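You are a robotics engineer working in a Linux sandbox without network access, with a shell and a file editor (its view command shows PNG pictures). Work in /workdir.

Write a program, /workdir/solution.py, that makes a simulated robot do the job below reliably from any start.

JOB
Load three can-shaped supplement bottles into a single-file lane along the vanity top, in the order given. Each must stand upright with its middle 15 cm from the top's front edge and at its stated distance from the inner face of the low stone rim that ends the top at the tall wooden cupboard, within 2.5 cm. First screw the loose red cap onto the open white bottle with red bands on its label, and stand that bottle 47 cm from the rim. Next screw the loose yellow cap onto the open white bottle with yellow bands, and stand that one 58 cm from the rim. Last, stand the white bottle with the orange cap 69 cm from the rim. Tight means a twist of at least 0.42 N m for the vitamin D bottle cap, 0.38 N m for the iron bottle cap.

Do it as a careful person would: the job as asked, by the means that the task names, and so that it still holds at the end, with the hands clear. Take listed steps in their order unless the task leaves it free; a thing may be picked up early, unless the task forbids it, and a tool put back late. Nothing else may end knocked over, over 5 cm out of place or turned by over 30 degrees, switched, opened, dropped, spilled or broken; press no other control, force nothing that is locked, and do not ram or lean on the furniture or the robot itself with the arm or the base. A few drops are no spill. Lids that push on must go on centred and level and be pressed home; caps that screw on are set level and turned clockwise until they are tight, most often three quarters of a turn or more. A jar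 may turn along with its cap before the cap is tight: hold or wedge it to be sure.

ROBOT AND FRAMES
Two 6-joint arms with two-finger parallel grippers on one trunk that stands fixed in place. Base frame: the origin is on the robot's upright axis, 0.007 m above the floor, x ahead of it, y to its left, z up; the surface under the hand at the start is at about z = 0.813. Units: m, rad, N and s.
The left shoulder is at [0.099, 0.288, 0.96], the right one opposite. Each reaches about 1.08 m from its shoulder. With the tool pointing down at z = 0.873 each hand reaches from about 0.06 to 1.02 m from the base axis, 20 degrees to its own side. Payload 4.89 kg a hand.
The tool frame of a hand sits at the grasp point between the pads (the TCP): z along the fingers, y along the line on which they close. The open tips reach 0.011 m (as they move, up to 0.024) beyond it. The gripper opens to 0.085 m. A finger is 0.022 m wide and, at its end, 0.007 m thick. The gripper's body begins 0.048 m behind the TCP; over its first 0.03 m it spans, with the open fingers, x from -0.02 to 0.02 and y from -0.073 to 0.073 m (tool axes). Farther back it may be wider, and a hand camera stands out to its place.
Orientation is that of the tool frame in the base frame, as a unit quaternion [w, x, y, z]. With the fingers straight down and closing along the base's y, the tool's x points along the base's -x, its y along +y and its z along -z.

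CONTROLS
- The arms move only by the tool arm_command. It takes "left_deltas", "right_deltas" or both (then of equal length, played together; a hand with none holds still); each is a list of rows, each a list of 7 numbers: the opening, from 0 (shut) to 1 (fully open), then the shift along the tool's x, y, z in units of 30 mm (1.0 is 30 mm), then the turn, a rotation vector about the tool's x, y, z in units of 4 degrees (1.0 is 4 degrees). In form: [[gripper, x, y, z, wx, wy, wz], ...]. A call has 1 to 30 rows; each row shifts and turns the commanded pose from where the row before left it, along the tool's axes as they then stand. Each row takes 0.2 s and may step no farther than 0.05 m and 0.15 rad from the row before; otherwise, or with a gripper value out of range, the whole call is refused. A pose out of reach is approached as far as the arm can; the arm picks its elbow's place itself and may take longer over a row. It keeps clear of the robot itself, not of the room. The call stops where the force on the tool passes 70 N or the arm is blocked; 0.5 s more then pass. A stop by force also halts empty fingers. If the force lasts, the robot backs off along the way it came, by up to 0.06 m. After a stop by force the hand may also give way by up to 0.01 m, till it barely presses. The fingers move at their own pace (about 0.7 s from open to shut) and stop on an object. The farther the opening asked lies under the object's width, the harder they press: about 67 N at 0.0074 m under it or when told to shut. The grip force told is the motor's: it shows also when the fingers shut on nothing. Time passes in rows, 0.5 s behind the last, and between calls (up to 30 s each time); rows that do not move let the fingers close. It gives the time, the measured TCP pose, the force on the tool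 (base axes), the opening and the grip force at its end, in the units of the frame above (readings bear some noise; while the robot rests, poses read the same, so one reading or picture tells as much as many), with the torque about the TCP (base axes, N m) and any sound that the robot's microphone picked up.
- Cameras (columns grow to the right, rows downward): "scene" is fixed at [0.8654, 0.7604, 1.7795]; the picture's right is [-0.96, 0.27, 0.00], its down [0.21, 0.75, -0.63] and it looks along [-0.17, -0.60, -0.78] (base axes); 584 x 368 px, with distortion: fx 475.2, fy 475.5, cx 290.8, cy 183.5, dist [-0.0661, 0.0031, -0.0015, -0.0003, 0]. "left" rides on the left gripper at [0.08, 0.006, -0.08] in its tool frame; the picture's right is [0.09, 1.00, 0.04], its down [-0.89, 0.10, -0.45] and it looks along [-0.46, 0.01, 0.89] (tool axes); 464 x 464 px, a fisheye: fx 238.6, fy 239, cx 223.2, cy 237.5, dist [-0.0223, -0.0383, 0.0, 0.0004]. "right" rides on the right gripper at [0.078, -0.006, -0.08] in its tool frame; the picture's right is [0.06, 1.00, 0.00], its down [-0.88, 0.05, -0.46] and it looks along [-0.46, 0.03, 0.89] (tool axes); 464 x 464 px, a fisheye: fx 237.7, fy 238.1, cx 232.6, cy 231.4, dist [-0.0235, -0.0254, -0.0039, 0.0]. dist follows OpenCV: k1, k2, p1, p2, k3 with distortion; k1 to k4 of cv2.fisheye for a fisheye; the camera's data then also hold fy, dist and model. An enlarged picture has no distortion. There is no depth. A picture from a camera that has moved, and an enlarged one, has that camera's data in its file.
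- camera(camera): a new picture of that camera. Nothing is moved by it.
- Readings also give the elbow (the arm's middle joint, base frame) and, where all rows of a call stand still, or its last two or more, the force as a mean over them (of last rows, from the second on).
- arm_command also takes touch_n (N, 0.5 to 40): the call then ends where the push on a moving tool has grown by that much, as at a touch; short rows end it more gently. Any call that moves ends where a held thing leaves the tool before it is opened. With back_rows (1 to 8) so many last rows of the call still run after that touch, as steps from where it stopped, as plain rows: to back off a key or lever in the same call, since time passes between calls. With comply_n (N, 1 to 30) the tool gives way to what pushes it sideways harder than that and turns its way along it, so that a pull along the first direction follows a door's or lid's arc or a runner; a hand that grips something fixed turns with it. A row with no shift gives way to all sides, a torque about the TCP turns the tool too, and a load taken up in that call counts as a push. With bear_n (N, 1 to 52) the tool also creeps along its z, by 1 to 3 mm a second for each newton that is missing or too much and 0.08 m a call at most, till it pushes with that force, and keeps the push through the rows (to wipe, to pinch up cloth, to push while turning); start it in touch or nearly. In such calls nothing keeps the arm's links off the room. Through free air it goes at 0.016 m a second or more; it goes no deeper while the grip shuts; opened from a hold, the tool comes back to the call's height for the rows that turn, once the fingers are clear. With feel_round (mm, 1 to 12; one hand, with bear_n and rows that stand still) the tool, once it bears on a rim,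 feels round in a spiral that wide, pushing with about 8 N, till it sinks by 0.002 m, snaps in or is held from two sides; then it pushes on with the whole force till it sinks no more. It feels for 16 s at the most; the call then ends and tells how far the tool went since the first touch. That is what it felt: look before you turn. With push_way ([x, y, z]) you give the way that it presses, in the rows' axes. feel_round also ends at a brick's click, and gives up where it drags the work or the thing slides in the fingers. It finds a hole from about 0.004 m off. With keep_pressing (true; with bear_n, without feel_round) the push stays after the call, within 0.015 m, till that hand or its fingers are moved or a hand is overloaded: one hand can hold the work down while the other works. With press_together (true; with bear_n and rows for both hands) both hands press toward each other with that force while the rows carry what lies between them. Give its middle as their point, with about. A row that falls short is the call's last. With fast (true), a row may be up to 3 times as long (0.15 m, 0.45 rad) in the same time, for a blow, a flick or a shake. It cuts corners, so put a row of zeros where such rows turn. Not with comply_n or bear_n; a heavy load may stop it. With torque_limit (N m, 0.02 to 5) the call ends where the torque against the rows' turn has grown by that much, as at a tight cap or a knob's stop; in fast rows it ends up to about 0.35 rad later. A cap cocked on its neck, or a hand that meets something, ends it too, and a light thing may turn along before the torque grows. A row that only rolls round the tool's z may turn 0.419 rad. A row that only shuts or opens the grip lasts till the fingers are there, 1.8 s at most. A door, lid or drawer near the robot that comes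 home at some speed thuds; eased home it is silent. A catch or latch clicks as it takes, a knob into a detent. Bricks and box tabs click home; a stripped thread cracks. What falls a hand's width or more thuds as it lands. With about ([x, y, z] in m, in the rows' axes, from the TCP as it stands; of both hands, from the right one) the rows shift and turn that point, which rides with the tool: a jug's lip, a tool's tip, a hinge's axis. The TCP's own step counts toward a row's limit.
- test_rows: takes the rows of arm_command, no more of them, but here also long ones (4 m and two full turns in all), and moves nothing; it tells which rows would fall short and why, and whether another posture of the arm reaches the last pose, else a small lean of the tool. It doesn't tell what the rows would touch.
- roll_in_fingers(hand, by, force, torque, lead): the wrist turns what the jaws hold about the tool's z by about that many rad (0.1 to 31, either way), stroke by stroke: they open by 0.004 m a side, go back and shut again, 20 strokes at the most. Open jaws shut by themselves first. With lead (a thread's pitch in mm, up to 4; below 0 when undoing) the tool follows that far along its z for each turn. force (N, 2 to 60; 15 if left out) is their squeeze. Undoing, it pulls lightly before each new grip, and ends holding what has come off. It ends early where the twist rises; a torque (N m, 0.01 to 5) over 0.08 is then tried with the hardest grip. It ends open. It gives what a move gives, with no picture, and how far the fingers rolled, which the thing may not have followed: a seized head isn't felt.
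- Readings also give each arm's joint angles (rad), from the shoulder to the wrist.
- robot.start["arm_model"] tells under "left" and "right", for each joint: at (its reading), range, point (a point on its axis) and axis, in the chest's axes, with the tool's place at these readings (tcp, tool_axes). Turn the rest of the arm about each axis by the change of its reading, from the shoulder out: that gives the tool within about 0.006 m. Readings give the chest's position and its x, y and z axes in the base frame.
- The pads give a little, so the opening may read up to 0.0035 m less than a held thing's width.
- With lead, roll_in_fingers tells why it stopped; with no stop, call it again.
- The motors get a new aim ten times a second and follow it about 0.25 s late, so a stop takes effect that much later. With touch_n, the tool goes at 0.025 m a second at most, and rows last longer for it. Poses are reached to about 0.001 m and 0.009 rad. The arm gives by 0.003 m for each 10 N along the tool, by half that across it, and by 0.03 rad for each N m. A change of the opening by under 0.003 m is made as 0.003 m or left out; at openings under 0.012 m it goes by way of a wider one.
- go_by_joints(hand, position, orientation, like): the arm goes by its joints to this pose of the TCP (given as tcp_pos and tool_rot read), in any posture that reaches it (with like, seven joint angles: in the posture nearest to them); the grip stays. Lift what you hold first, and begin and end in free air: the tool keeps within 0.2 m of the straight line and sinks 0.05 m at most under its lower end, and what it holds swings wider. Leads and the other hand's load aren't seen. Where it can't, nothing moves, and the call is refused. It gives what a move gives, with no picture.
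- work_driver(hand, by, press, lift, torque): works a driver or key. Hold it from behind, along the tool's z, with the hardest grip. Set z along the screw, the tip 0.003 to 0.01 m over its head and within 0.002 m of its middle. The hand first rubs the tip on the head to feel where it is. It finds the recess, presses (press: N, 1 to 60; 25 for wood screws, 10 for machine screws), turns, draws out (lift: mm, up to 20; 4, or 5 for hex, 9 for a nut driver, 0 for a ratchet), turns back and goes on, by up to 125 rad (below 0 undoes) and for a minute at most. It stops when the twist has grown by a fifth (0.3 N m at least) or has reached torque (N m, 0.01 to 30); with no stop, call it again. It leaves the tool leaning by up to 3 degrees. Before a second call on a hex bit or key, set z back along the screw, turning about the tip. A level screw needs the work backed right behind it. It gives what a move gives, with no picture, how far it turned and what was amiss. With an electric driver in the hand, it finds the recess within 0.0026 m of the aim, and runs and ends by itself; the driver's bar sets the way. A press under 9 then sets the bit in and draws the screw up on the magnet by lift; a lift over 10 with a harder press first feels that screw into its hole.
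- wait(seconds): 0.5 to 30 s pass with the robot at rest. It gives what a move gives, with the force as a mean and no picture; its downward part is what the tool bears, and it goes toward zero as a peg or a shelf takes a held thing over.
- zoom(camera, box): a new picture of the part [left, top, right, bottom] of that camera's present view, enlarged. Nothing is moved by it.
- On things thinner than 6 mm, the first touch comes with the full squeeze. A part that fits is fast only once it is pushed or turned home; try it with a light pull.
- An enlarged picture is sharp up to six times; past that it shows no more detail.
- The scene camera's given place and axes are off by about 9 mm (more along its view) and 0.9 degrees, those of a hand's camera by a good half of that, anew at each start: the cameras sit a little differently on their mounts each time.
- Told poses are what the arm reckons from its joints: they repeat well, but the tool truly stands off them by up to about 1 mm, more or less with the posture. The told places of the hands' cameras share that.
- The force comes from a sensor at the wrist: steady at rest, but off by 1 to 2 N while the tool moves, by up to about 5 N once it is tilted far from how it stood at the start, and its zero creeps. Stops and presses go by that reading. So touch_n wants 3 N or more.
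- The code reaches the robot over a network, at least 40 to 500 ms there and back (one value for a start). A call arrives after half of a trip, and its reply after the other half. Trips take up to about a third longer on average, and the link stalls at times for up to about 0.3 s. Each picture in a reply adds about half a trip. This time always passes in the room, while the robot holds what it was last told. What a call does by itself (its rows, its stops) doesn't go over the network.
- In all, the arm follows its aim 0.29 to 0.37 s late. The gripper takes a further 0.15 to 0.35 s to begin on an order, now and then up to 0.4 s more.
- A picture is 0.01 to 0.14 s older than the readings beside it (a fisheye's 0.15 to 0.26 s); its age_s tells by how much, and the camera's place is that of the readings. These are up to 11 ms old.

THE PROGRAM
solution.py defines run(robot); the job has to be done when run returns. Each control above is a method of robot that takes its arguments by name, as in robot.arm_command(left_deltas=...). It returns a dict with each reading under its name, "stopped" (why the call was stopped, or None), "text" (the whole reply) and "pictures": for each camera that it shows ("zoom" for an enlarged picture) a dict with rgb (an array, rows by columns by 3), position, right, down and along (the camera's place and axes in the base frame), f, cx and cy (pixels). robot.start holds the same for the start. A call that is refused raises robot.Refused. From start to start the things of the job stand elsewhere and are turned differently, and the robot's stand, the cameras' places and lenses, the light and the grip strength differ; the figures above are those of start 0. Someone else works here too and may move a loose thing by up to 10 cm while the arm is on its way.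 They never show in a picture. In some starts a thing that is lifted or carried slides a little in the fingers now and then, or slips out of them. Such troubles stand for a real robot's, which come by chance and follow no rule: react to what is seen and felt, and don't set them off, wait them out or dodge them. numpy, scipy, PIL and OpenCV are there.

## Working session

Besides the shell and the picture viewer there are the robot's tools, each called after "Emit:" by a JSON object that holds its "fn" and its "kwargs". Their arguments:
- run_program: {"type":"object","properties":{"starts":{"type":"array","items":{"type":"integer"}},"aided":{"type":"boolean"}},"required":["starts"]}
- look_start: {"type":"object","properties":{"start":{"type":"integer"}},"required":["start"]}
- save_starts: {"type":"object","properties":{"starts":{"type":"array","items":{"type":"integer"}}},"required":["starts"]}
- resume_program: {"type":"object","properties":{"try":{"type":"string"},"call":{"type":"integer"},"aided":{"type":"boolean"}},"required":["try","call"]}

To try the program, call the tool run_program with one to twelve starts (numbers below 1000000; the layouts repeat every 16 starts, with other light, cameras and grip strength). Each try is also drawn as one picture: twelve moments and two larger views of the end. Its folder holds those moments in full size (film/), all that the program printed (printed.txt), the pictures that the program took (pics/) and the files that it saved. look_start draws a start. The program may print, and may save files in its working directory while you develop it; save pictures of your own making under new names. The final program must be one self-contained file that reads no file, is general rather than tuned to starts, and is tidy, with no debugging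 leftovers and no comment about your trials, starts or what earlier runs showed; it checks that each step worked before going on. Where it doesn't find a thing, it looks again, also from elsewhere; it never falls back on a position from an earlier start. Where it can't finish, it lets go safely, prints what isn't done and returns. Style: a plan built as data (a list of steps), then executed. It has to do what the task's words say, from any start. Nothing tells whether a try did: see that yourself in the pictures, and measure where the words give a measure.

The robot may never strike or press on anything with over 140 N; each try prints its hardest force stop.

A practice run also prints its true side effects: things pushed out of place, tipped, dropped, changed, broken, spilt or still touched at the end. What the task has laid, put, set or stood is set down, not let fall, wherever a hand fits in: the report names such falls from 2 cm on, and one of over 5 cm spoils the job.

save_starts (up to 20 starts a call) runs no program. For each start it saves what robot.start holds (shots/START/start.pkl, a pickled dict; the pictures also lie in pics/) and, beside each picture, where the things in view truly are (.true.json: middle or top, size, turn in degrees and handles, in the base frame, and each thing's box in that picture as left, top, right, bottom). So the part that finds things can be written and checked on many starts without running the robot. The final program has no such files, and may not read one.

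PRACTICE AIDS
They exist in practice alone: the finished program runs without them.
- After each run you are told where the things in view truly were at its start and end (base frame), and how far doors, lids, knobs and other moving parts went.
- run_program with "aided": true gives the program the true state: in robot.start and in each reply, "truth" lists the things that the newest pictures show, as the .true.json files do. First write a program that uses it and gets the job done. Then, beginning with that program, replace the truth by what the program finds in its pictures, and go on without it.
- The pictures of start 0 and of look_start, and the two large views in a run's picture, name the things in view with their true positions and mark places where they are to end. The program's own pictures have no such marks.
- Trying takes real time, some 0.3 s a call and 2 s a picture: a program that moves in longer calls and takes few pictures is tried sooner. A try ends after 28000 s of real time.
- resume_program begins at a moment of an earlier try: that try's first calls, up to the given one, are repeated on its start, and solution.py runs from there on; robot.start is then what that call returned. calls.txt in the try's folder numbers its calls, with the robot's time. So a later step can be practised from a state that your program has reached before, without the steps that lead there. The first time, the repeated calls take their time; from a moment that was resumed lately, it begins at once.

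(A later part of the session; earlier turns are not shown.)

```bash
cd /workdir && cat parts/40_find*
```

```text
# ---------------------------------------------------------------- finding things

CAP_LEVELS = np.arange(0.009, 0.019, 0.003)
BOTTLE_LEVELS = np.arange(0.066, 0.106, 0.003)
DISC_RADII = np.arange(0.0145, 0.0275, 0.0015)

# A bottle's cap, shoulder, broad band, label and thin band: where each lies from its middle,
# as a part of its length, its radius, and how it counts when it is vivid.
STRIPES = np.array([[0.47, 0.022, 0.25], [0.38, 0.022, 0.25], [0.3, 0.02, -0.25], [0.21, 0.024, -0.25],
                    [0.14, 0.025, 0.25], [0.07, 0.025, 0.25], [0.0, 0.025, -0.25],
                    [-0.33, 0.025, -0.25], [-0.39, 0.025, 0.25], [-0.45, 0.025, -0.25]])

# Ways in which an outline may change in a fit: x, y, z, radius, skirt and a tilt about x, y, z.
SLIDING = np.eye(8)[:2]
SIZED = np.eye(8)[:4]
SIZED_ON_TOP = SIZED + np.outer([0, 0, 1, 0], np.eye(8)[4])
LOOSE = np.eye(8)[[0, 1, 2, 5, 6]]


@dataclass
class Thing:
    """One of the job's things, by the circle at its top.

    Its kind is "cap", "upturned" (a cap on its back), "open" or "closed" (standing bottles)
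    or "lying" (a closed bottle on its side, with its cap toward azimuth).
    """
    kind: str
    colour: str
    top: np.ndarray
    radius: float
    skirt: float
    azimuth: float = 0.0

    @property
    def girth(self):
        """Radius of the widest part."""
        return self.radius + {"open": 0.0075, "closed": 0.0025, "lying": 0.0025}.get(self.kind, 0)

    @property
    def footprint(self):
        """Radius of the ground that it covers."""
        return self.girth * (2 if self.kind == "lying" else 1)


def slopes(view, image, grid, z):
    """An image's slopes along x and y at level z, about 1 at any plain edge, and where it shows."""
    flat, seen = view.flatten(image, grid, z)
    along_x, along_y = cv2.Sobel(flat, -1, 0, 1) / 8, cv2.Sobel(flat, -1, 1, 0) / 8
    weight = seen / np.sqrt(cv2.blur(along_x ** 2 + along_y ** 2, (5, 5)) + 2.0)
    return np.stack([along_x * weight, along_y * weight, seen])


def edge_levels(views, grid, levels, pixels):
    """For these pixels of each view, the number of the level at which the others show the same."""
    drifts = [np.float32((view.on_level(pixels, view.eye[2] - 1) - view.eye)[..., 1::-1] / grid.cell)
              for view in views]
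    best = np.full((len(views),) + pixels.shape[:2], 0.25, np.float32)
    chosen = np.zeros(best.shape, np.uint8)
    fields = np.empty((len(views), 3) + grid.shape, np.float32)
    for number, z in enumerate(levels):
        for view, own in zip(views, fields):
            own[:] = slopes(view, view.soft, grid, z)
        all_x, all_y, count = fields.sum(0)
        others = np.maximum(count - 1, 3)
        for k, (view, (own_x, own_y, _)) in enumerate(zip(views, fields)):
            accord = cv2.blur((own_x * (all_x - own_x) + own_y * (all_y - own_y)) / others, (5, 5))
            below = np.float32((view.eye[:2] - grid.low)[::-1] / grid.cell)
            accord = cv2.remap(accord, below + drifts[k] * np.float32(view.eye[2] - z), None,
                               cv2.INTER_LINEAR)
            chosen[k][accord > best[k]] = number
            np.maximum(best[k], accord, out=best[k])
    return chosen


def relief(views, grid, top):
    """Heights over the top, cell by cell, of the outlines on which several views agree."""
    levels = top + np.arange(0, 0.17, 0.004)
    pixels = np.stack(np.meshgrid(*[np.arange(0, n, 2) for n in views[0].clear.shape[::-1]]), -1)
    votes = np.zeros(grid.shape + levels.shape, np.uint8)
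    for view, number in zip(views, edge_levels(views, grid, levels, pixels)):
        raised = number > 1
        points = view.on_level(pixels[raised], levels[number[raised], None])
        own = np.zeros_like(votes)
        own[grid.index(points) + (number[raised],)] = 1
        votes += ndimage.maximum_filter(own, (2, 2, 2))
    i, j, number = np.nonzero(votes > 2)
    support = votes[i, j, number] - 2.0
    piece = ndimage.label(votes > 2, np.ones((3, 3, 3)))[0][i, j, number]
    support *= np.bincount(piece, support)[piece] >= 130
    heights = np.zeros(grid.shape)
    np.maximum.at(heights, (i, j), (support > 0) * (levels[number] - top))
    groups, _ = ndimage.label(ndimage.binary_dilation(heights, iterations=2))
    return heights * (np.bincount(groups[i, j], support) >= 450)[groups]


def find_discs(views, grid, levels, radii, least):
    """Level circles that are paler outside than in: (score, centre, radius), best first."""
    reach = int(max(radii) / grid.cell) + 3
    offsets = np.mgrid[-reach:reach + 1, -reach:reach + 1].astype(np.float32)
    distance = np.hypot(*offsets) + 1e-6
    best, where = np.zeros(grid.shape, np.float32), np.zeros(grid.shape + (2,))
    for z in levels:
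        all_x, all_y, count = sum(slopes(view, view.pale, grid, z) for view in views)
        count = np.maximum(count, min(len(views), 4))
        for radius in radii:
            ring = np.exp(-(distance - radius / grid.cell) ** 2 / 0.8)
            outward = ring / ring.sum() * offsets / distance
            score = (cv2.filter2D(all_x / count, -1, outward[0])
                     + cv2.filter2D(all_y / count, -1, outward[1]))
            where[score > best] = z, radius
            best = np.maximum(best, score)
    peaks = np.argwhere((best == ndimage.maximum_filter(best, 2 * reach)) & (best > least))
    discs = [(float(best[i, j]), at_height(grid.place([i, j]), where[i, j, 0]), where[i, j, 1])
             for i, j in peaks]
    return sorted(discs, key=lambda disc: -disc[0])


def warmth(tints):
    """How vivid colours between red and yellow are, and their hue from 0 (red) to 1 (yellow)."""
    red, green, blue = np.moveaxis(tints, -1, 0)
    return (red - blue) / np.maximum(red, 0.15), (green - blue) / np.maximum(red - blue, 1e-3)


def lid_tint(views, centre, radius):
    """The colour inside a disc, from the views with the least glare on it."""
    points = centre + 0.55 * radius * heading(np.linspace(0, 2 * np.pi, 12, endpoint=False))
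    samples = [view.tints(points) for view in views]
    tints = sorted((np.median(tint, axis=0) for tint, seen in samples if seen.all()), key=min)
    return np.median(tints[:len(tints) // 2 + 1], axis=0) if tints else np.ones(3)


def wall_tints(views, centre, radius, heights):
    """Colours of an upright cylinder at these heights, from the views that see its side."""
    tints = [np.empty((0, len(heights), 3))]
    for view in views:
        toward = view.eye - centre
        if norm(toward[:2]) > 0.35 * toward[2]:
            ring = at_height(centre, 0) + radius * heading(bearing(toward) + np.linspace(-.6, .6, 9))
            tint, seen = view.tints(ring[:, None] + heights[:, None] * UP)
            tints.append(tint[seen.all(1)])
    return np.vstack(tints)


def outline(view, thing, tilt=np.eye(3)):
    """Points round a thing's top as the view sees it, from its centre, and their outward ways."""
    outward = heading(np.linspace(0, 2 * np.pi, 64, endpoint=False)) @ tilt.T
    facing = outward @ (view.eye - thing.top) > thing.radius
    return thing.radius * outward - thing.skirt * facing[:, None] * tilt[:, 2], outward


def edge_pixels(view, thing, tilt, reach):
    """The steepest edge near each point of an outline: its pixel, its slope and whether it shows."""
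    points, outward = outline(view, thing, tilt)
    step = 0.0002
    offsets = np.arange(-reach - 0.001, reach + 0.0011, step)
    lines = thing.top + points[:, None] + offsets[:, None] * outward[:, None]
    values, seen = view.sample(view.pale, lines)
    rise = ndimage.gaussian_filter1d(values, 1.75, order=1, mode="nearest") / (1000 * step)
    rise *= abs(offsets) < reach + step / 2
    return view.pixels(lines[np.arange(len(lines)), rise.argmax(1)]), rise.max(1), seen.all(1)


def fit_outline(views, thing, free, leeway=0.006):
    """Fit a thing's outline to the views.

    Each row of free is one way in which it may change: a shift, growth of the radius and
    the skirt, and a tilt. Gives the fitted thing, its tilt and the share of its outline
    that lies on a plain edge.
    """
    def changed(amounts):
        change = amounts @ free
        return replace(thing, top=thing.top + change[:3], radius=thing.radius + change[3],
                       skirt=thing.skirt + change[4]), spin(change[5:])

    def misfit(amounts, edges):
        fitted, tilt = changed(amounts)
        gaps = []
        for view, rays, drops in edges:
            centres = fitted.top - fitted.skirt * drops * tilt[:, 2] - view.eye
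            hits = rays * (centres @ tilt[:, 2] / (rays @ tilt[:, 2]))[:, None]
            doubt = 0.0003 + 0.001 * norm(centres, axis=1)
            gaps.append((norm(hits - centres, axis=1) - fitted.radius) / doubt)
        return np.concatenate(gaps + [amounts / np.where(free[:, 5:].any(1), 0.2, 0.007)])

    steps = np.arange(-leeway, leeway + 1e-6, 0.001)
    trials = np.array(list(itertools.product(steps, steps)))
    strength = np.zeros(len(trials))
    for view in views:
        points, outward = outline(view, thing)
        points = thing.top + (trials @ free[:2, :3])[:, None] + points
        outside, seen = view.sample(view.pale, points + 0.0008 * outward)
        inside, _ = view.sample(view.pale, points - 0.0008 * outward)
        strength += (np.tanh((outside - inside) / 20) * seen).sum(1)
    amounts = np.r_[trials[strength.argmax()], np.zeros(len(free) - 2)]
    for reach in (0.004, 0.003, 0.002):
        fitted, tilt = changed(amounts)
        edges = []
        for view in views:
            pixels, slope, seen = edge_pixels(view, fitted, tilt, reach)
            drops = outline(view, fitted, tilt)[0] @ tilt[:, 2:] < -1e-6
            sharp = seen & (slope > 4)
            edges.append((view, view.rays(pixels[sharp]), drops[sharp]))
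        amounts = least_squares(misfit, amounts, args=(edges,), loss="cauchy", x_scale=0.001).x
    fitted, tilt = changed(amounts)
    slope, seen = np.hstack([edge_pixels(view, fitted, tilt, 0.001)[1:] for view in views])
    return fitted, tilt, float((slope > 6) @ seen / max(seen.sum(), 20))


def name_disc(views, centre, radius, top):
    """The thing whose top a disc is, if it is one of the job's; "warm" is yellow or orange."""
    height, lid = centre[2] - top, lid_tint(views, centre, radius)
    vivid, hue = warmth(lid)
    if height < 0.03:
        known = vivid > 0.28 and radius > 0.018
        return Thing("cap", "red" if hue < 0.4 else "yellow", centre, radius, height) if known else None
    closed = vivid > 0.28
    thing = Thing("closed" if closed else "open", "red" if hue < 0.35 else "warm", centre, radius,
                  0.012 * closed)
    walls = wall_tints(views, centre, thing.girth, top + height * np.linspace(0.4, 0.75, 15))
    if not len(walls):
        return None
    walls = np.median(walls, axis=0)
    bands, hues = warmth(walls)
    if walls.min(1).max() < 0.65:
        return None
    if closed:
        return thing
    if lid[0] < 0.7 and vivid > -0.25 and bands.max() > 0.18 and walls[-2:].min() > 0.6:
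        return replace(thing, colour="red" if hues[bands.argmax()] < 0.47 else "yellow")
    return None


def hollowness(views, cap):
    """By how much a cap is darker just inside its rim than on it, as it is on its back."""
    outward = heading(np.linspace(0, 2 * np.pi, 48, endpoint=False))
    rings = cap.top + (cap.radius - np.array([0.0017, 0.0045]))[:, None, None] * outward
    samples = [view.tints(rings) for view in views]
    rim, inside = np.hstack([tints.sum(2)[:, seen.all(0)] for tints, seen in samples])
    return float(np.median(1 - inside / rim))


def find_lying_bottle(views, places, top, length):
    """The bottle that lies with its middle near one of these places, by its stripes, or None."""
    def scores(poses):
        ahead, round_it = heading(poses[:, 2, None, None]), np.linspace(-1.4, 1.4, 7)[:, None]
        outward = UP * np.cos(round_it) + np.cross(UP, ahead) * np.sin(round_it)
        points = (poses[:, None, None] * [1, 1, 0] + (top + 0.025) * UP
                  + length * STRIPES[:, :1, None] * ahead + STRIPES[:, 1:2, None] * outward)
        total, count = 0, 0
        for view in views:
            tints, seen = view.tints(points)
            seen &= np.sum((view.eye - points) * outward, -1) > 0.05
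            total, count = total + tints * seen[..., None], count + seen
        vivid = abs(warmth(total / np.maximum(count, 1)[..., None])[0])
        return vivid.sum(2) / np.maximum((count > 0).sum(2), 4) @ STRIPES[:, 2]

    def best_of(poses):
        parts = np.array_split(poses, len(poses) // 500 + 1)
        return poses[np.concatenate([scores(part) for part in parts]).argmax()]

    if not len(places):
        return None
    pose = best_of(np.array([[x, y, rad(turn)] for x, y in places for turn in range(0, 360, 20)]))
    for step in ([0.003, 0.003, 0.08], [0.001, 0.001, 0.025]):
        pose = best_of(pose + step * np.array(list(itertools.product(range(-4, 5), repeat=3))))
    if scores(pose[None])[0] < 0.27:
        return None
    return Thing("lying", "any", at_height(pose, top + 0.05), 0.0225, 0.012, pose[2])


def find_things(views, grid, top):
    """The caps and bottles on the top, the plainest first."""
    things = []
    for levels, free in ((BOTTLE_LEVELS, SIZED), (CAP_LEVELS, SIZED_ON_TOP)):
        for _, centre, radius in find_discs(views, grid, top + levels, DISC_RADII, 0.5):
            thing = name_disc(views, centre, radius, top)
            if thing and all(apart(centre, other.top) > 0.035 for other in things):
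                thing, _, share = fit_outline(views, thing, free, 0.002)
                if share > 0.78:
                    upturned = thing.kind == "cap" and hollowness(views, thing) > 0.11
                    things.append(replace(thing, kind="upturned") if upturned else thing)
    return things


def find_front_edge(views, grid, top):
    """A point of the top's front edge and the level way inward from it."""
    all_x, _, count = sum(slopes(view, view.soft, grid, top) for view in views)
    flats = (view.flatten(view.rgb[..., 1] / view.stone[1], grid, top) for view in views)
    bright = sum(flat * seen for flat, seen in flats) / np.maximum(count, 1)
    rise = ndimage.gaussian_filter1d(bright, 4, axis=0, order=1)
    edge = np.maximum(all_x, 0) / np.maximum(count, 1) * rise * ndimage.minimum_filter(count > 0, 25)
    across, middles = grid.xy[0, ::4, 1], np.arange(grid.low[0], 0.75, 0.001)
    best = (0.0, None, None)
    for slant in np.arange(-0.35, 0.35, 0.002):
        lines = np.stack(np.broadcast_arrays(middles[:, None] + slant * across, across), -1)
        scores = edge[grid.index(lines)].mean(0)
        best = max(best, (scores.max(), middles[scores.argmax()], slant), key=lambda line: line[0])
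    if best[0] < 0.01:
        raise Setback("the top's front edge was not seen")
    return np.array([best[1], 0.0, top]), heading(-np.arctan(best[2]))


def find_rim(views, edge, inward):
    """Where the front edge meets the rim's inner face, by the dark line at the rim's foot."""
    along, offsets = np.cross(UP, inward), np.arange(-1.05, -0.35, 0.001)
    points = edge + np.arange(0.12, 0.56, 0.005)[:, None, None] * inward + offsets[:, None] * along
    lines, stone = [], []
    for view in views:
        values, seen = view.sample(view.soft, points)
        dark = ndimage.gaussian_filter1d(np.log(values + 10), 4, order=2) * 1000
        lines.append(np.median(dark * seen, axis=0))
        stone.append(np.median(warmth(view.tints(points + 0.03 * UP)[0])[0], axis=0))
    score = np.median(lines, axis=0) * (np.median(stone, axis=0) < 0.3)
    if score.max() < 0.5:
        raise Setback("the rim at the cupboard was not seen")
    return edge + offsets[score.argmax()] * along
```

```bash
cd /workdir && cat parts/50_arm* parts/60_room*
```

```text
# ---------------------------------------------------------------- the arms

FOOT = np.array([0.06, -0.42, 0.96])
UPPER_ARM, FOREARM, WRIST_SIDE, WRIST_LINK, HAND_LENGTH = 0.425, 0.392, 0.134, 0.1, 0.242
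JOINT_LOW = np.array([-2.8, -1.5, 0.25, -1.05, -2.85, -2.97])
JOINT_HIGH = np.array([2.8, 1.85, 2.7, 4.65, 2.85, 2.97])
WIDE_OPEN = 0.085
WIDE_WINDOW = (-0.75, -1.15, 0.75, 0.35)
FINGER_BALLS, HAND_BALLS = 12, 29


def tip_reach(width):
    """How far the finger tips stand beyond the TCP at this opening."""
    return float(np.sqrt(0.057 ** 2 - (width / 2 - 0.006) ** 2) - 0.0328)


def hand_balls(width):
    """Balls (x, y, z, radius) that enclose the hand, in tool axes, fingers first."""
    tip, half = tip_reach(width), width / 2
    balls = [(x, side * (half + 0.007), tip - back, 0.009)
             for side in (-1, 1) for x in (-0.004, 0.004) for back in (0.008, 0.02, 0.032)]
    for side in (-1, 1):
        balls += [(0, side * (half + 0.015), tip - 0.053, 0.02),
                  (0, side * (0.037 + 0.45 * half), tip - 0.075, 0.021),
                  (0, side * 0.051, tip - 0.097, 0.021)]
    balls += [(0, -0.014, -0.072, 0.027), (0, 0.014, -0.072, 0.027), (-0.04, 0, -0.094, 0.019),
              (-0.04, 0, -0.11, 0.019), (0.083, 0, -0.098, 0.021), (0.055, 0, -0.112, 0.014)]
    return np.array(balls + [(0, 0, -back, 0.043) for back in (0.12, 0.14, 0.165, 0.19, 0.215)])


def placed(balls, position, axes):
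    return np.column_stack([position + balls[:, :3] @ axes.T, balls[:, 3]])


class Chain:
    """Kinematics of one arm; the left is the mirror image of the right."""

    def __init__(self, name):
        self.side = 1 if name == "right" else -1
        self.mirror = np.eye(3) if name == "right" else MIRROR

    def _frames(self, joints):
        base, shoulder, elbow, wrist, swivel, roll = joints
        out, across = heading(base), heading(base + np.pi / 2)
        pitch = shoulder + elbow - wrist
        at_elbow = FOOT + UPPER_ARM * (out * np.sin(shoulder) + UP * np.cos(shoulder))
        at_wrist = at_elbow + FOREARM * (out * np.sin(shoulder + elbow)
                                         + UP * np.cos(shoulder + elbow))
        link = out * np.cos(pitch) - UP * np.sin(pitch)
        z = np.cross(across, link) * np.sin(swivel) + across * np.cos(swivel)
        x = -link * np.cos(roll) - np.cross(z, link) * np.sin(roll)
        tcp = at_wrist + WRIST_SIDE * across + WRIST_LINK * link + HAND_LENGTH * z
        return across, link, at_elbow, at_wrist, tcp, np.stack([x, np.cross(z, x), z], 1)

    def solve(self, position, axes, flipped=False):
        """Joint angles for a pose, elbow up and well inside the limits, or None."""
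        x, _, z = (self.mirror @ axes @ self.mirror).T
        centre = self.mirror @ position - HAND_LENGTH * z - FOOT
        if norm(centre[:2]) < 0.2:
            return None
        base = bearing(centre) - np.arcsin(WRIST_SIDE / norm(centre[:2]))
        out, across = heading(base), heading(base + np.pi / 2)
        sign = -1 if flipped else 1
        swivel = sign * np.arccos(np.clip(z @ across, -1, 1))
        pitch = np.arctan2(-sign * (z @ out), -sign * z[2])
        link = out * np.cos(pitch) - UP * np.sin(pitch)
        wrist = centre - WRIST_LINK * link
        ahead, above = wrist @ out, wrist[2]
        bend = (ahead ** 2 + above ** 2 - UPPER_ARM ** 2 - FOREARM ** 2) / (2 * UPPER_ARM * FOREARM)
        if abs(bend) > 1 or abs(swivel) < 0.3:
            return None
        elbow = np.arccos(bend)
        shoulder = (np.arctan2(ahead, above)
                    - np.arctan2(FOREARM * np.sin(elbow), UPPER_ARM + FOREARM * bend))
        joints = np.array([base, shoulder, elbow, wrap(shoulder + elbow - pitch - 1.8) + 1.8,
                           swivel, np.arctan2(-x @ np.cross(z, link), -x @ link)])
        return joints if np.all((joints > JOINT_LOW) & (joints < JOINT_HIGH)) else None

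    def balls(self, joints, width):
        """Balls that enclose hand and arm, in the base frame, the hand's first."""
        across, link, at_elbow, at_wrist, tcp, axes = self._frames(joints)
        knuckle = at_wrist + WRIST_SIDE * across
        tubes = ((tcp - 0.24 * axes[:, 2], tcp - 0.265 * axes[:, 2], 0.047, 2),
                 (knuckle - 0.022 * link, knuckle + 0.06 * link, 0.047, 4),
                 (at_wrist - 0.022 * across, at_wrist + 0.09 * across, 0.047, 5),
                 (at_wrist, at_elbow, 0.048, 12),
                 (at_elbow, at_elbow + 0.16 * across, 0.068, 4),
                 (at_elbow + 0.138 * across, FOOT + 0.138 * across, 0.065, 9))
        balls = [placed(hand_balls(width), tcp, axes)]
        balls += [np.column_stack([np.linspace(start, end, count), np.full(count, radius)])
                  for start, end, radius, count in tubes]
        return np.vstack(balls) * np.append(np.diag(self.mirror), 1)


def between(start, end, step, turn):
    """Evenly spaced poses after start, up to and including end."""
    (from_place, from_axes), (to_place, to_axes) = start, end
    vector = spin_between(from_axes, to_axes)
    count = int(np.ceil(max(norm(to_place - from_place) / step, norm(vector) / turn, 1e-9)))
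    return [(from_place + (to_place - from_place) * part, from_axes @ spin(vector * part))
            for part in np.arange(1, count + 1) / count]


class Arm:
    """One arm with its gripper and camera."""

    def __init__(self, robot, name, readings):
        self.robot, self.name, self.readings = robot, name, readings
        self.chain, self.mount = Chain(name), Mount()
        self.fisheye = robot.start["pictures"][name]
        self.lens_place = self.axes.T @ (self.fisheye["position"] - self.position)
        self.lens_axes = self.axes.T @ View(self.fisheye, self.mount).told_axes
        self.width = WIDE_OPEN
        self.grasp = None
        self.load = None
        self.way = []

    def read(self, what):
        return np.array(self.readings[f"{self.name}_{what}"], float)

    @property
    def position(self):
        return self.read("tcp_pos")

    @property
    def axes(self):
        return Rotation.from_quat(np.roll(self.read("tool_rot"), -1)).as_matrix()

    @property
    def joints(self):
        return np.delete(self.read("joint angles"), 2)

    @property
    def opening(self):
        return float(self.read("opening"))

    @property
    def holds(self):
        """Whether something keeps the jaws from the width they were told."""
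        return self.opening - self.width > 0.0015 and self.read("grasp_force") > 5

    @property
    def balls(self):
        return self.chain.balls(self.joints, self.opening)

    def _note(self, reply):
        self.readings.update(reply)
        return reply["stopped"]

    def row(self, shift=(0, 0, 0), turn=(0, 0, 0)):
        row = np.r_[self.width / WIDE_OPEN, np.divide(shift, 0.03), np.degrees(turn) / 4]
        return row.tolist()

    def play(self, rows, **options):
        """Run rows; give the reason if they were stopped."""
        for first in range(0, len(rows), 30):
            deltas = {f"{self.name}_deltas": rows[first:first + 30]}
            stopped = self._note(self.robot.arm_command(**deltas, **options))
            if stopped:
                return stopped
        return None

    def rest(self, seconds=0.5):
        self._note(self.robot.wait(seconds=seconds))

    def follow(self, poses, speed=0.2, **options):
        """Move in straight lines through the poses and come to rest; give the reason for a stop."""
        rows, last = [], (self.position, self.axes)
        for pose in poses:
            for place, axes in between(last, pose, 0.2 * speed, 0.13):
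                rows.append(self.row(last[1].T @ (place - last[0]), spin_between(last[1], axes)))
                last = place, axes
        stopped = self.play(rows + [self.row()] * 5, **options)
        if stopped:
            self.rest()
        return stopped

    def glide(self, position, axes=None, speed=0.2, **options):
        """Move in a straight line through free air."""
        stopped = self.follow([(position, self.axes if axes is None else axes)], speed, **options)
        if stopped or norm(self.position - position) > 0.012:
            raise Setback(f"the {self.name} hand was held up: {stopped or 'it fell short'}")

    def ease(self, position, axes):
        """Move gently and exactly to a pose at which nothing is to be met."""
        for _ in range(2):
            self.glide(position, axes, 0.025, touch_n=6)
            if norm(self.position - position) < 0.001 and norm(spin_between(self.axes, axes)) < 0.012:
                break

    def touch(self, position, axes, speed=0.01):
        """Creep toward a pose; tell whether something was met on the way."""
        return bool(self.follow([(position, axes)], speed, touch_n=4))

    def swing(self, position, axes, flipped=False):
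        """Go to a pose in free air by the joints."""
        joints = self.chain.solve(position, axes, flipped)
        if joints is None:
            raise Setback(f"the {self.name} hand does not reach that far")
        if abs(joints - self.joints).max() < 0.02:
            return
        stopped = self._note(self.robot.go_by_joints(
            hand=self.name, position=position.tolist(), like=np.insert(joints, 2, 0).tolist(),
            orientation=np.roll(Rotation.from_matrix(axes).as_quat(), 1).tolist()))
        if stopped:
            raise Setback(f"the {self.name} arm was held up: {stopped}")
        self.rest()

    def jaws(self, width):
        self.width = float(np.clip(width, 0, WIDE_OPEN))
        self.play([self.row()] * 3)

    def look(self, window=WIDE_WINDOW):
        """A view of a window (left, top, right, bottom), given as slopes off the camera's axis."""
        lens = self.fisheye
        corners = np.array([[[x, y] for y in window[1::2] for x in window[0::2]]], float)
        matrix = np.array([[lens["f"], 0, lens["cx"]], [0, lens["fy"], lens["cy"]], [0, 0, 1]])
        x, y = cv2.fisheye.distortPoints(corners, matrix, np.array(lens["dist"], float))[0].T
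        box = np.round([max(x[0], x[2]), max(y[0], y[1]), min(x[1], x[3]), min(y[2], y[3])])
        reply = self.robot.zoom(camera=self.name, box=box.astype(int).tolist())
        self._note(reply)
        view = View(reply["pictures"]["zoom"], self.mount, (self.position, self.axes, self.opening))
        view.mask_fingers(0.002 if self.mount.shift.any() else 0.012)
        return view

    def look_at(self, point, radius):
        """A view enlarged round a point, out to about that radius."""
        ahead = self.axes.T @ (point - self.position) - self.lens_place
        x, y, z = self.lens_axes.T @ ahead
        half = float(np.clip(radius * norm(ahead) / z ** 2, 0.17, 0.75))
        x, y = np.clip([x / z, y / z], half - 1.2, 1.2 - half)
        return self.look((x - half, y - half, x + half, y + half))



# ---------------------------------------------------------------- planning

TOP_GRID = Grid((0.38, -0.55), (1.2, 0.75), 0.0025)
SAFE_HEIGHT = 0.21
ROOMY = 0.025
HALF_STROKE = rad(48)
HOLD_LEAN = rad(77)
YAWS = rad(np.arange(-180, 180, 15))
LEANS = rad([0, 20, 32, 44])
LIFTS = (0.015, 0.03, 0.045, 0.07, 0.1, 0.14)


@dataclass
class Grasp:
    """A hand's pose at a thing, and the way back from it to where the hand stops to look."""
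    arm: Arm
    place: np.ndarray
    offset: np.ndarray
    axes: np.ndarray
    width: float
    back: np.ndarray
    flipped: bool = False

    @property
    def position(self):
        return self.place + self.offset

    @property
    def pose(self):
        return self.position, self.axes

    @cached_property
    def strain(self):
        """How near the pose comes to the joints' limits or a locked wrist; 0 is at ease."""
        joints = self.arm.chain.solve(*self.pose, self.flipped)
        spare = np.r_[joints - JOINT_LOW, JOINT_HIGH - joints, abs(joints[4]) - 0.3]
        return float(np.exp(-spare / 0.35).sum())

    def way_in(self, top):
        near = self.position + self.back
        return [(at_height(near, top + SAFE_HEIGHT), self.axes), (near, self.axes), self.pose]

    def moved(self, place):
        return replace(self, place=at_height(place, self.place[2]))

    def turned(self, angle):
        return replace(self, axes=spin(angle * UP) @ self.axes)

    def sweep(self, poses):
        """The arm's balls along a way, or None where the arm cannot follow it."""
        postures = []
        for start, end in zip(poses[:1] + poses, poses):
            for pose in between(start, end, 0.02, 0.2):
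                joints = self.arm.chain.solve(*pose, self.flipped)
                if joints is None or postures and abs(joints - postures[-1]).max() > 0.6:
                    return None
                postures.append(joints)
        return np.array([self.arm.chain.balls(joints, self.width) for joints in postures])


def lowest(balls):
    return float((balls[..., 2] - balls[..., 3]).min())


def gap_between_arms(moving, still):
    """The room between two arms' balls; the hands, whose shape is known best, may come nearer."""
    gaps = norm(moving[:, :, None, :3] - still[0, :, :3], axis=3) - moving[..., 3:] - still[0, :, 3]
    gaps[:, :HAND_BALLS, :HAND_BALLS] += 0.018
    return float(gaps.min()) - 0.012


@dataclass
class Room:
    """What a survey found: the top's corner at the rim, the job's things and the other things."""
    corner: np.ndarray
    inward: np.ndarray
    things: dict
    clutter: np.ndarray
    attempt: int = 0

    def __post_init__(self):
        self.top = self.corner[2]
        self.clutter[(TOP_GRID.xy - self.corner[:2]) @ self.inward[:2] < 0] = 0
        beside = np.ones(TOP_GRID.shape)
        for thing in self.things.values():
            beside = np.minimum(beside, norm(TOP_GRID.xy - thing.top[:2], axis=2) - thing.footprint)
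        self.clutter[beside < 0.014] = 0
        # Shadows and reflections leave low, thin fringes round the job's things.
        solid = ndimage.binary_opening(ndimage.binary_closing(self.clutter, iterations=2), iterations=5)
        solid = ndimage.binary_dilation(solid, iterations=2)
        self.clutter[(beside < np.where(self.clutter < 0.04, 0.075, 0.022)) & ~solid] = 0
        cells, heights = TOP_GRID.xy[self.clutter > 0], self.clutter[self.clutter > 0]
        self.tree = cKDTree(np.vstack([np.column_stack([cells, self.top + heights - drop])[heights > drop]
                                       for drop in np.arange(0.004, 0.17, 0.012)]))

    def thing(self, name):
        if name not in self.things:
            raise Setback(f"the {name} was not found")
        return self.things[name]

    def ranked(self, ways):
        """Ways, each led by its worth, best first; later attempts vary among the good ones."""
        chance = np.random.default_rng(self.attempt)
        return sorted(ways, key=lambda way: -way[0] - 0.002 * self.attempt * chance.random())

    def new_places(self, earlier):
        """Places at which something low has turned up since an earlier survey."""
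        new = (self.clutter > 0.03) & (ndimage.maximum_filter(earlier.clutter, 9) < 0.03)
        return TOP_GRID.xy[::3, ::3][ndimage.uniform_filter(1.0 * new, 17)[::3, ::3] > 0.2]

    def lane_place(self, from_rim, from_edge):
        return self.corner + from_rim * np.cross(UP, self.inward) + from_edge * self.inward

    def gap(self, balls, but=()):
        """The room between balls and all that stands on the top but the things named."""
        if balls is None:
            return -1.0
        balls = balls.reshape(-1, 4)
        gaps = self.tree.query(balls[:, :3], distance_upper_bound=0.15)[0]
        for name, thing in self.things.items():
            if name not in but:
                beside = np.maximum(norm(balls[:, :2] - thing.top[:2], axis=1) - thing.footprint, 0)
                gaps = np.minimum(gaps, np.hypot(beside, np.maximum(balls[:, 2] - thing.top[2], 0)))
        return float((gaps - balls[:, 3]).min())

    def open_ground(self, height, but):
        """For each cell, how far it is to anything taller than this or to the front edge."""
        taken = self.clutter > height
        taken |= (TOP_GRID.xy - self.corner[:2]) @ self.inward[:2] < 0
        for name, thing in self.things.items():
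            if name not in but and thing.top[2] - self.top + 0.008 > height:
                taken |= norm(TOP_GRID.xy - thing.top[:2], axis=2) < thing.footprint
        return ndimage.distance_transform_edt(~taken) * TOP_GRID.cell

    def least_shift(self, names, suits):
        """One of the things named and a free place near it such that the room then suits, or None."""
        near = (abs(TOP_GRID.xy - [0.6, 0.15]) < [0.2, 0.4]).all(2)
        shifts, trial = [], copy.copy(self)
        for name in names:
            thing = self.things[name]
            free = near & (self.open_ground(0, [name]) > thing.footprint + 0.03)
            shifts += [(apart(spot, thing.top) + 0.1 * (thing.kind == "open"), name, tuple(spot))
                       for spot in TOP_GRID.xy[::16, ::16][free[::16, ::16]]]
        for _, name, spot in sorted(shifts):
            thing = self.things[name]
            trial.things = {**self.things, name: replace(thing, top=at_height(spot, thing.top[2]))}
            if suits(trial):
                return name, at_height(spot, self.top)
        return None

    def route(self, name, goal, lift):
        """Places on the top by which a thing, lifted so high, gets to a goal, or None."""
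        thing, ground = self.things[name], self.open_ground(lift - 0.002, [name])
        ends, bends = np.array([thing.top[:2], goal[:2]]), TOP_GRID.xy[::6, ::6].reshape(-1, 1, 2)
        parts = np.linspace(0, 1, 40)[:, None]
        points = np.hstack([end + parts * (bends - end) for end in ends])
        needed = thing.footprint + 0.025
        for end in ends:
            leaving = ground[TOP_GRID.index(end)] - 0.004 + 0.25 * norm(points - end, axis=2)
            needed = np.minimum(needed, leaving)
        free = (ground[TOP_GRID.index(points)].T >= needed).all(1)
        lengths = np.where(free, norm(bends - ends, axis=2).sum(1), np.inf)
        if lengths.min() > 1.5 * apart(*ends) + 0.1:
            return None
        return [at_height(place, self.top) for place in (ends[0], bends[lengths.argmin(), 0], ends[1])]

    def cap_grasp(self, arm, cap, yaw):
        """From above, with the closed tips just short of the cap's foot."""
        height = tip_reach(2 * cap.radius) + 0.002 - cap.skirt
        return Grasp(arm, cap.top, height * UP, downward(yaw), 2 * cap.radius + 0.018, 0.1 * UP)

    def side_grasp(self, arm, bottle, azimuth, flipped):
        """Round a bottle's body from the side, leaving its neck free."""
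        offset = (self.top + 0.04 - bottle.top[2]) * UP - 0.004 * heading(azimuth)
        return Grasp(arm, bottle.top, offset, pointing(azimuth, HOLD_LEAN), 2 * bottle.girth + 0.026,
                     0.1 * UP - 0.065 * heading(azimuth), flipped)

    def carrying_grasp(self, arm, thing, yaw, lean):
        """On a cap, across a lying bottle, or over the top of a standing one deep onto its body."""
        if thing.kind in ("cap", "upturned"):
            return self.cap_grasp(arm, thing, yaw)
        axes = downward(yaw, -lean)
        depth = 0.014 if thing.kind == "lying" else 0.031 - 0.006 * np.sin(lean)
        return Grasp(arm, thing.top, -depth * UP, axes, 2 * thing.girth + 0.022,
                     0.03 * UP - 0.055 * axes[:, 2])

    def entry_gap(self, grasp, name):
        return min(self.gap(grasp.sweep(grasp.way_in(self.top)), [name]), ROOMY)

    def plan_carry(self, arms, name, goal):
        """The lowest roomy way to carry a thing: grasps at both ends and the poses between."""
        thing, pairs = self.things[name], []
        leans = LEANS if thing.kind in ("open", "closed") else [0.0]
        yaws = thing.azimuth + rad([0, 180]) if thing.kind == "lying" else YAWS
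        for arm, lean in itertools.product(arms, leans):
            grasps = [self.carrying_grasp(arm, thing, yaw, lean) for yaw in yaws]
            ends = [[(self.entry_gap(grasp.moved(place), name), yaw, grasp.moved(place))
                     for yaw, grasp in zip(yaws, grasps)] for place in (thing.top, goal)]
            for (gap_a, yaw_a, take), (gap_b, yaw_b, leave) in itertools.product(*ends):
                turn = wrap(yaw_b - yaw_a)
                if min(gap_a, gap_b) > 0.002 and abs(turn) < 2.2:
                    worth = gap_a + gap_b + min(gap_a, gap_b) - 0.015 * lean - 0.003 * abs(turn)
                    pairs.append((worth - 0.004 * (take.strain + leave.strain), take, leave, turn))
        pairs = self.ranked(pairs)
        for lift in LIFTS:
            route = self.route(name, goal, lift)
            if route is None:
                continue
            marks = np.cumsum([0] + [apart(a, b) + 1e-6 for a, b in zip(route, route[1:])])
            parts = np.union1d(np.linspace(0, 1, 7), marks / marks[-1])
            places = np.column_stack([np.interp(parts * marks[-1], marks, own) for own in zip(*route)])
            for _, take, leave, turn in pairs[:60]:
                way = [(take.position + place - route[0] + lift * UP, take.turned(part * turn).axes)
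                       for part, place in zip(parts, places)]
                closed = replace(take, width=2 * thing.girth)
                if self.gap(closed.sweep(way), [name]) > 0.008:
                    return take, way, leave
        return None

    def quarter_turns(self, arm, thing, azimuth, axes):
        """Grasps before and after each quarter turn that rolls a fallen thing upright."""
        ahead, ground = heading(azimuth), at_height(thing.top, self.top)
        quarter = spin(np.cross(ahead, UP) * np.pi / 2)
        if thing.kind == "lying":
            turns = [(thing.girth, 1.7 * thing.girth, 0.01 * ahead - 0.004 * axes[:, 2])]
        else:
            # A corner of each finger tip takes the cap, so that the tips clear the top.
            short = tip_reach(2 * thing.girth) * axes[:, 2]
            turns = [(thing.skirt / 2, thing.girth, 0.0035 * UP - 0.007 * ahead - short),
                     (thing.girth, thing.skirt / 2, 0.0035 * ahead - 0.007 * UP - short)]
        width = min(2 * thing.girth + 0.03, WIDE_OPEN)
        return [[Grasp(arm, ground + height * UP, turn @ offset, turn @ axes, width, 0.08 * UP)
                 for height, turn in ((before, np.eye(3)), (after, quarter))]
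                for before, after, offset in turns]

    def rightings(self, arms, name):
        """Ways to right a fallen thing where it lies: their worth and their quarter turns."""
        thing = self.things[name]
        azimuths, leans = ([thing.azimuth], (15, 30, 45, 60)) if thing.kind == "lying" else (YAWS, [45])
        for arm, azimuth, lean, roll in itertools.product(arms, azimuths, rad(leans), (0, np.pi)):
            axes = pointing(azimuth + np.pi, lean) @ spin([0, 0, roll])
            turns = self.quarter_turns(arm, thing, azimuth, axes)
            take, leave = turns[0][0], turns[-1][1]
            balls = take.sweep(take.way_in(self.top) + leave.way_in(self.top)[::-1])
            if balls is not None and lowest(balls[:, FINGER_BALLS:]) > self.top + 0.008:
                gap = min(self.gap(balls, [name]), ROOMY)
                if gap > 0.002:
                    yield gap - 0.004 * (take.strain + leave.strain), *turns

    def cappings(self, arms, name, cap_name=None, least=0.004):
        """Ways to cap a bottle: their worth and the grasps to hold it, turn the cap and take that."""
        bottle = self.things[name]
        cap = self.thing(cap_name) if cap_name else replace(bottle, radius=bottle.girth - 0.0025, skirt=0.012)
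        for (holder, turner), azimuth, flipped in itertools.product(
                itertools.permutations(arms), YAWS, (True, False)):
            hold = self.side_grasp(holder, bottle, azimuth, flipped)
            turn = self.cap_grasp(turner, replace(cap, top=bottle.top), azimuth + np.pi + HALF_STROKE)
            stroke_end, holding = turn.turned(-2 * HALF_STROKE), hold.sweep([hold.pose])
            if holding is None or lowest(holding[:, HAND_BALLS:]) < self.top + 0.02:
                continue
            turning = turn.sweep(turn.way_in(self.top) + [stroke_end.pose])
            if turning is None:
                continue
            gaps = [self.gap(hold.sweep(hold.way_in(self.top)), [name]),
                    self.gap(turning, [name]), gap_between_arms(turning, holding),
                    0.03 - 0.015 * max(hold.strain, turn.strain, stroke_end.strain)]
            if min(gaps) < least:
                continue
            if not cap_name:
                yield roominess(gaps), hold, turn, None
                continue
            for swing in rad([0, -30, 30, -60, 60, -90, 90]):
                take = self.cap_grasp(turner, cap, azimuth + np.pi + swing)
                fetching = take.sweep([take.pose])
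                if fetching is None or gap_between_arms(fetching, holding) < least:
                    continue
                fetching = take.sweep(take.way_in(self.top) + cap_way(hold, turn, take))
                if fetching is not None:
                    more = [self.gap(fetching, [cap_name]) + 0.003, gap_between_arms(fetching, holding)]
                    if min(more) > least:
                        yield roominess(gaps + more) - 0.001 * abs(swing), hold, turn, take


def roominess(gaps):
    """The worth of a plan with these gaps; the first is the holding arm's, which lies lowest."""
    capped = np.minimum(gaps, ROOMY)
    return capped.min() + capped.sum() / 2 + 0.1 * min(gaps[0], 0.06)


def cap_way(hold, turn, take):
    """From a loose cap up and across to above its bottle, round the camera of the holding hand."""
    above = turn.position + 0.035 * UP
    start, ahead = at_height(take.position, above[2]), heading(bearing(hold.axes[:, 2]))
    aside, square = np.cross(UP, ahead), turn.turned(-HALF_STROKE).axes
    way = [(start, take.axes)]
    if (start - above) @ ahead < 0:
        way.append((above + 0.02 * ahead + np.copysign(0.1, (start - above) @ aside) * aside, square))
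    return way + [(above + 0.02 * ahead, square), (above, turn.axes)]
```

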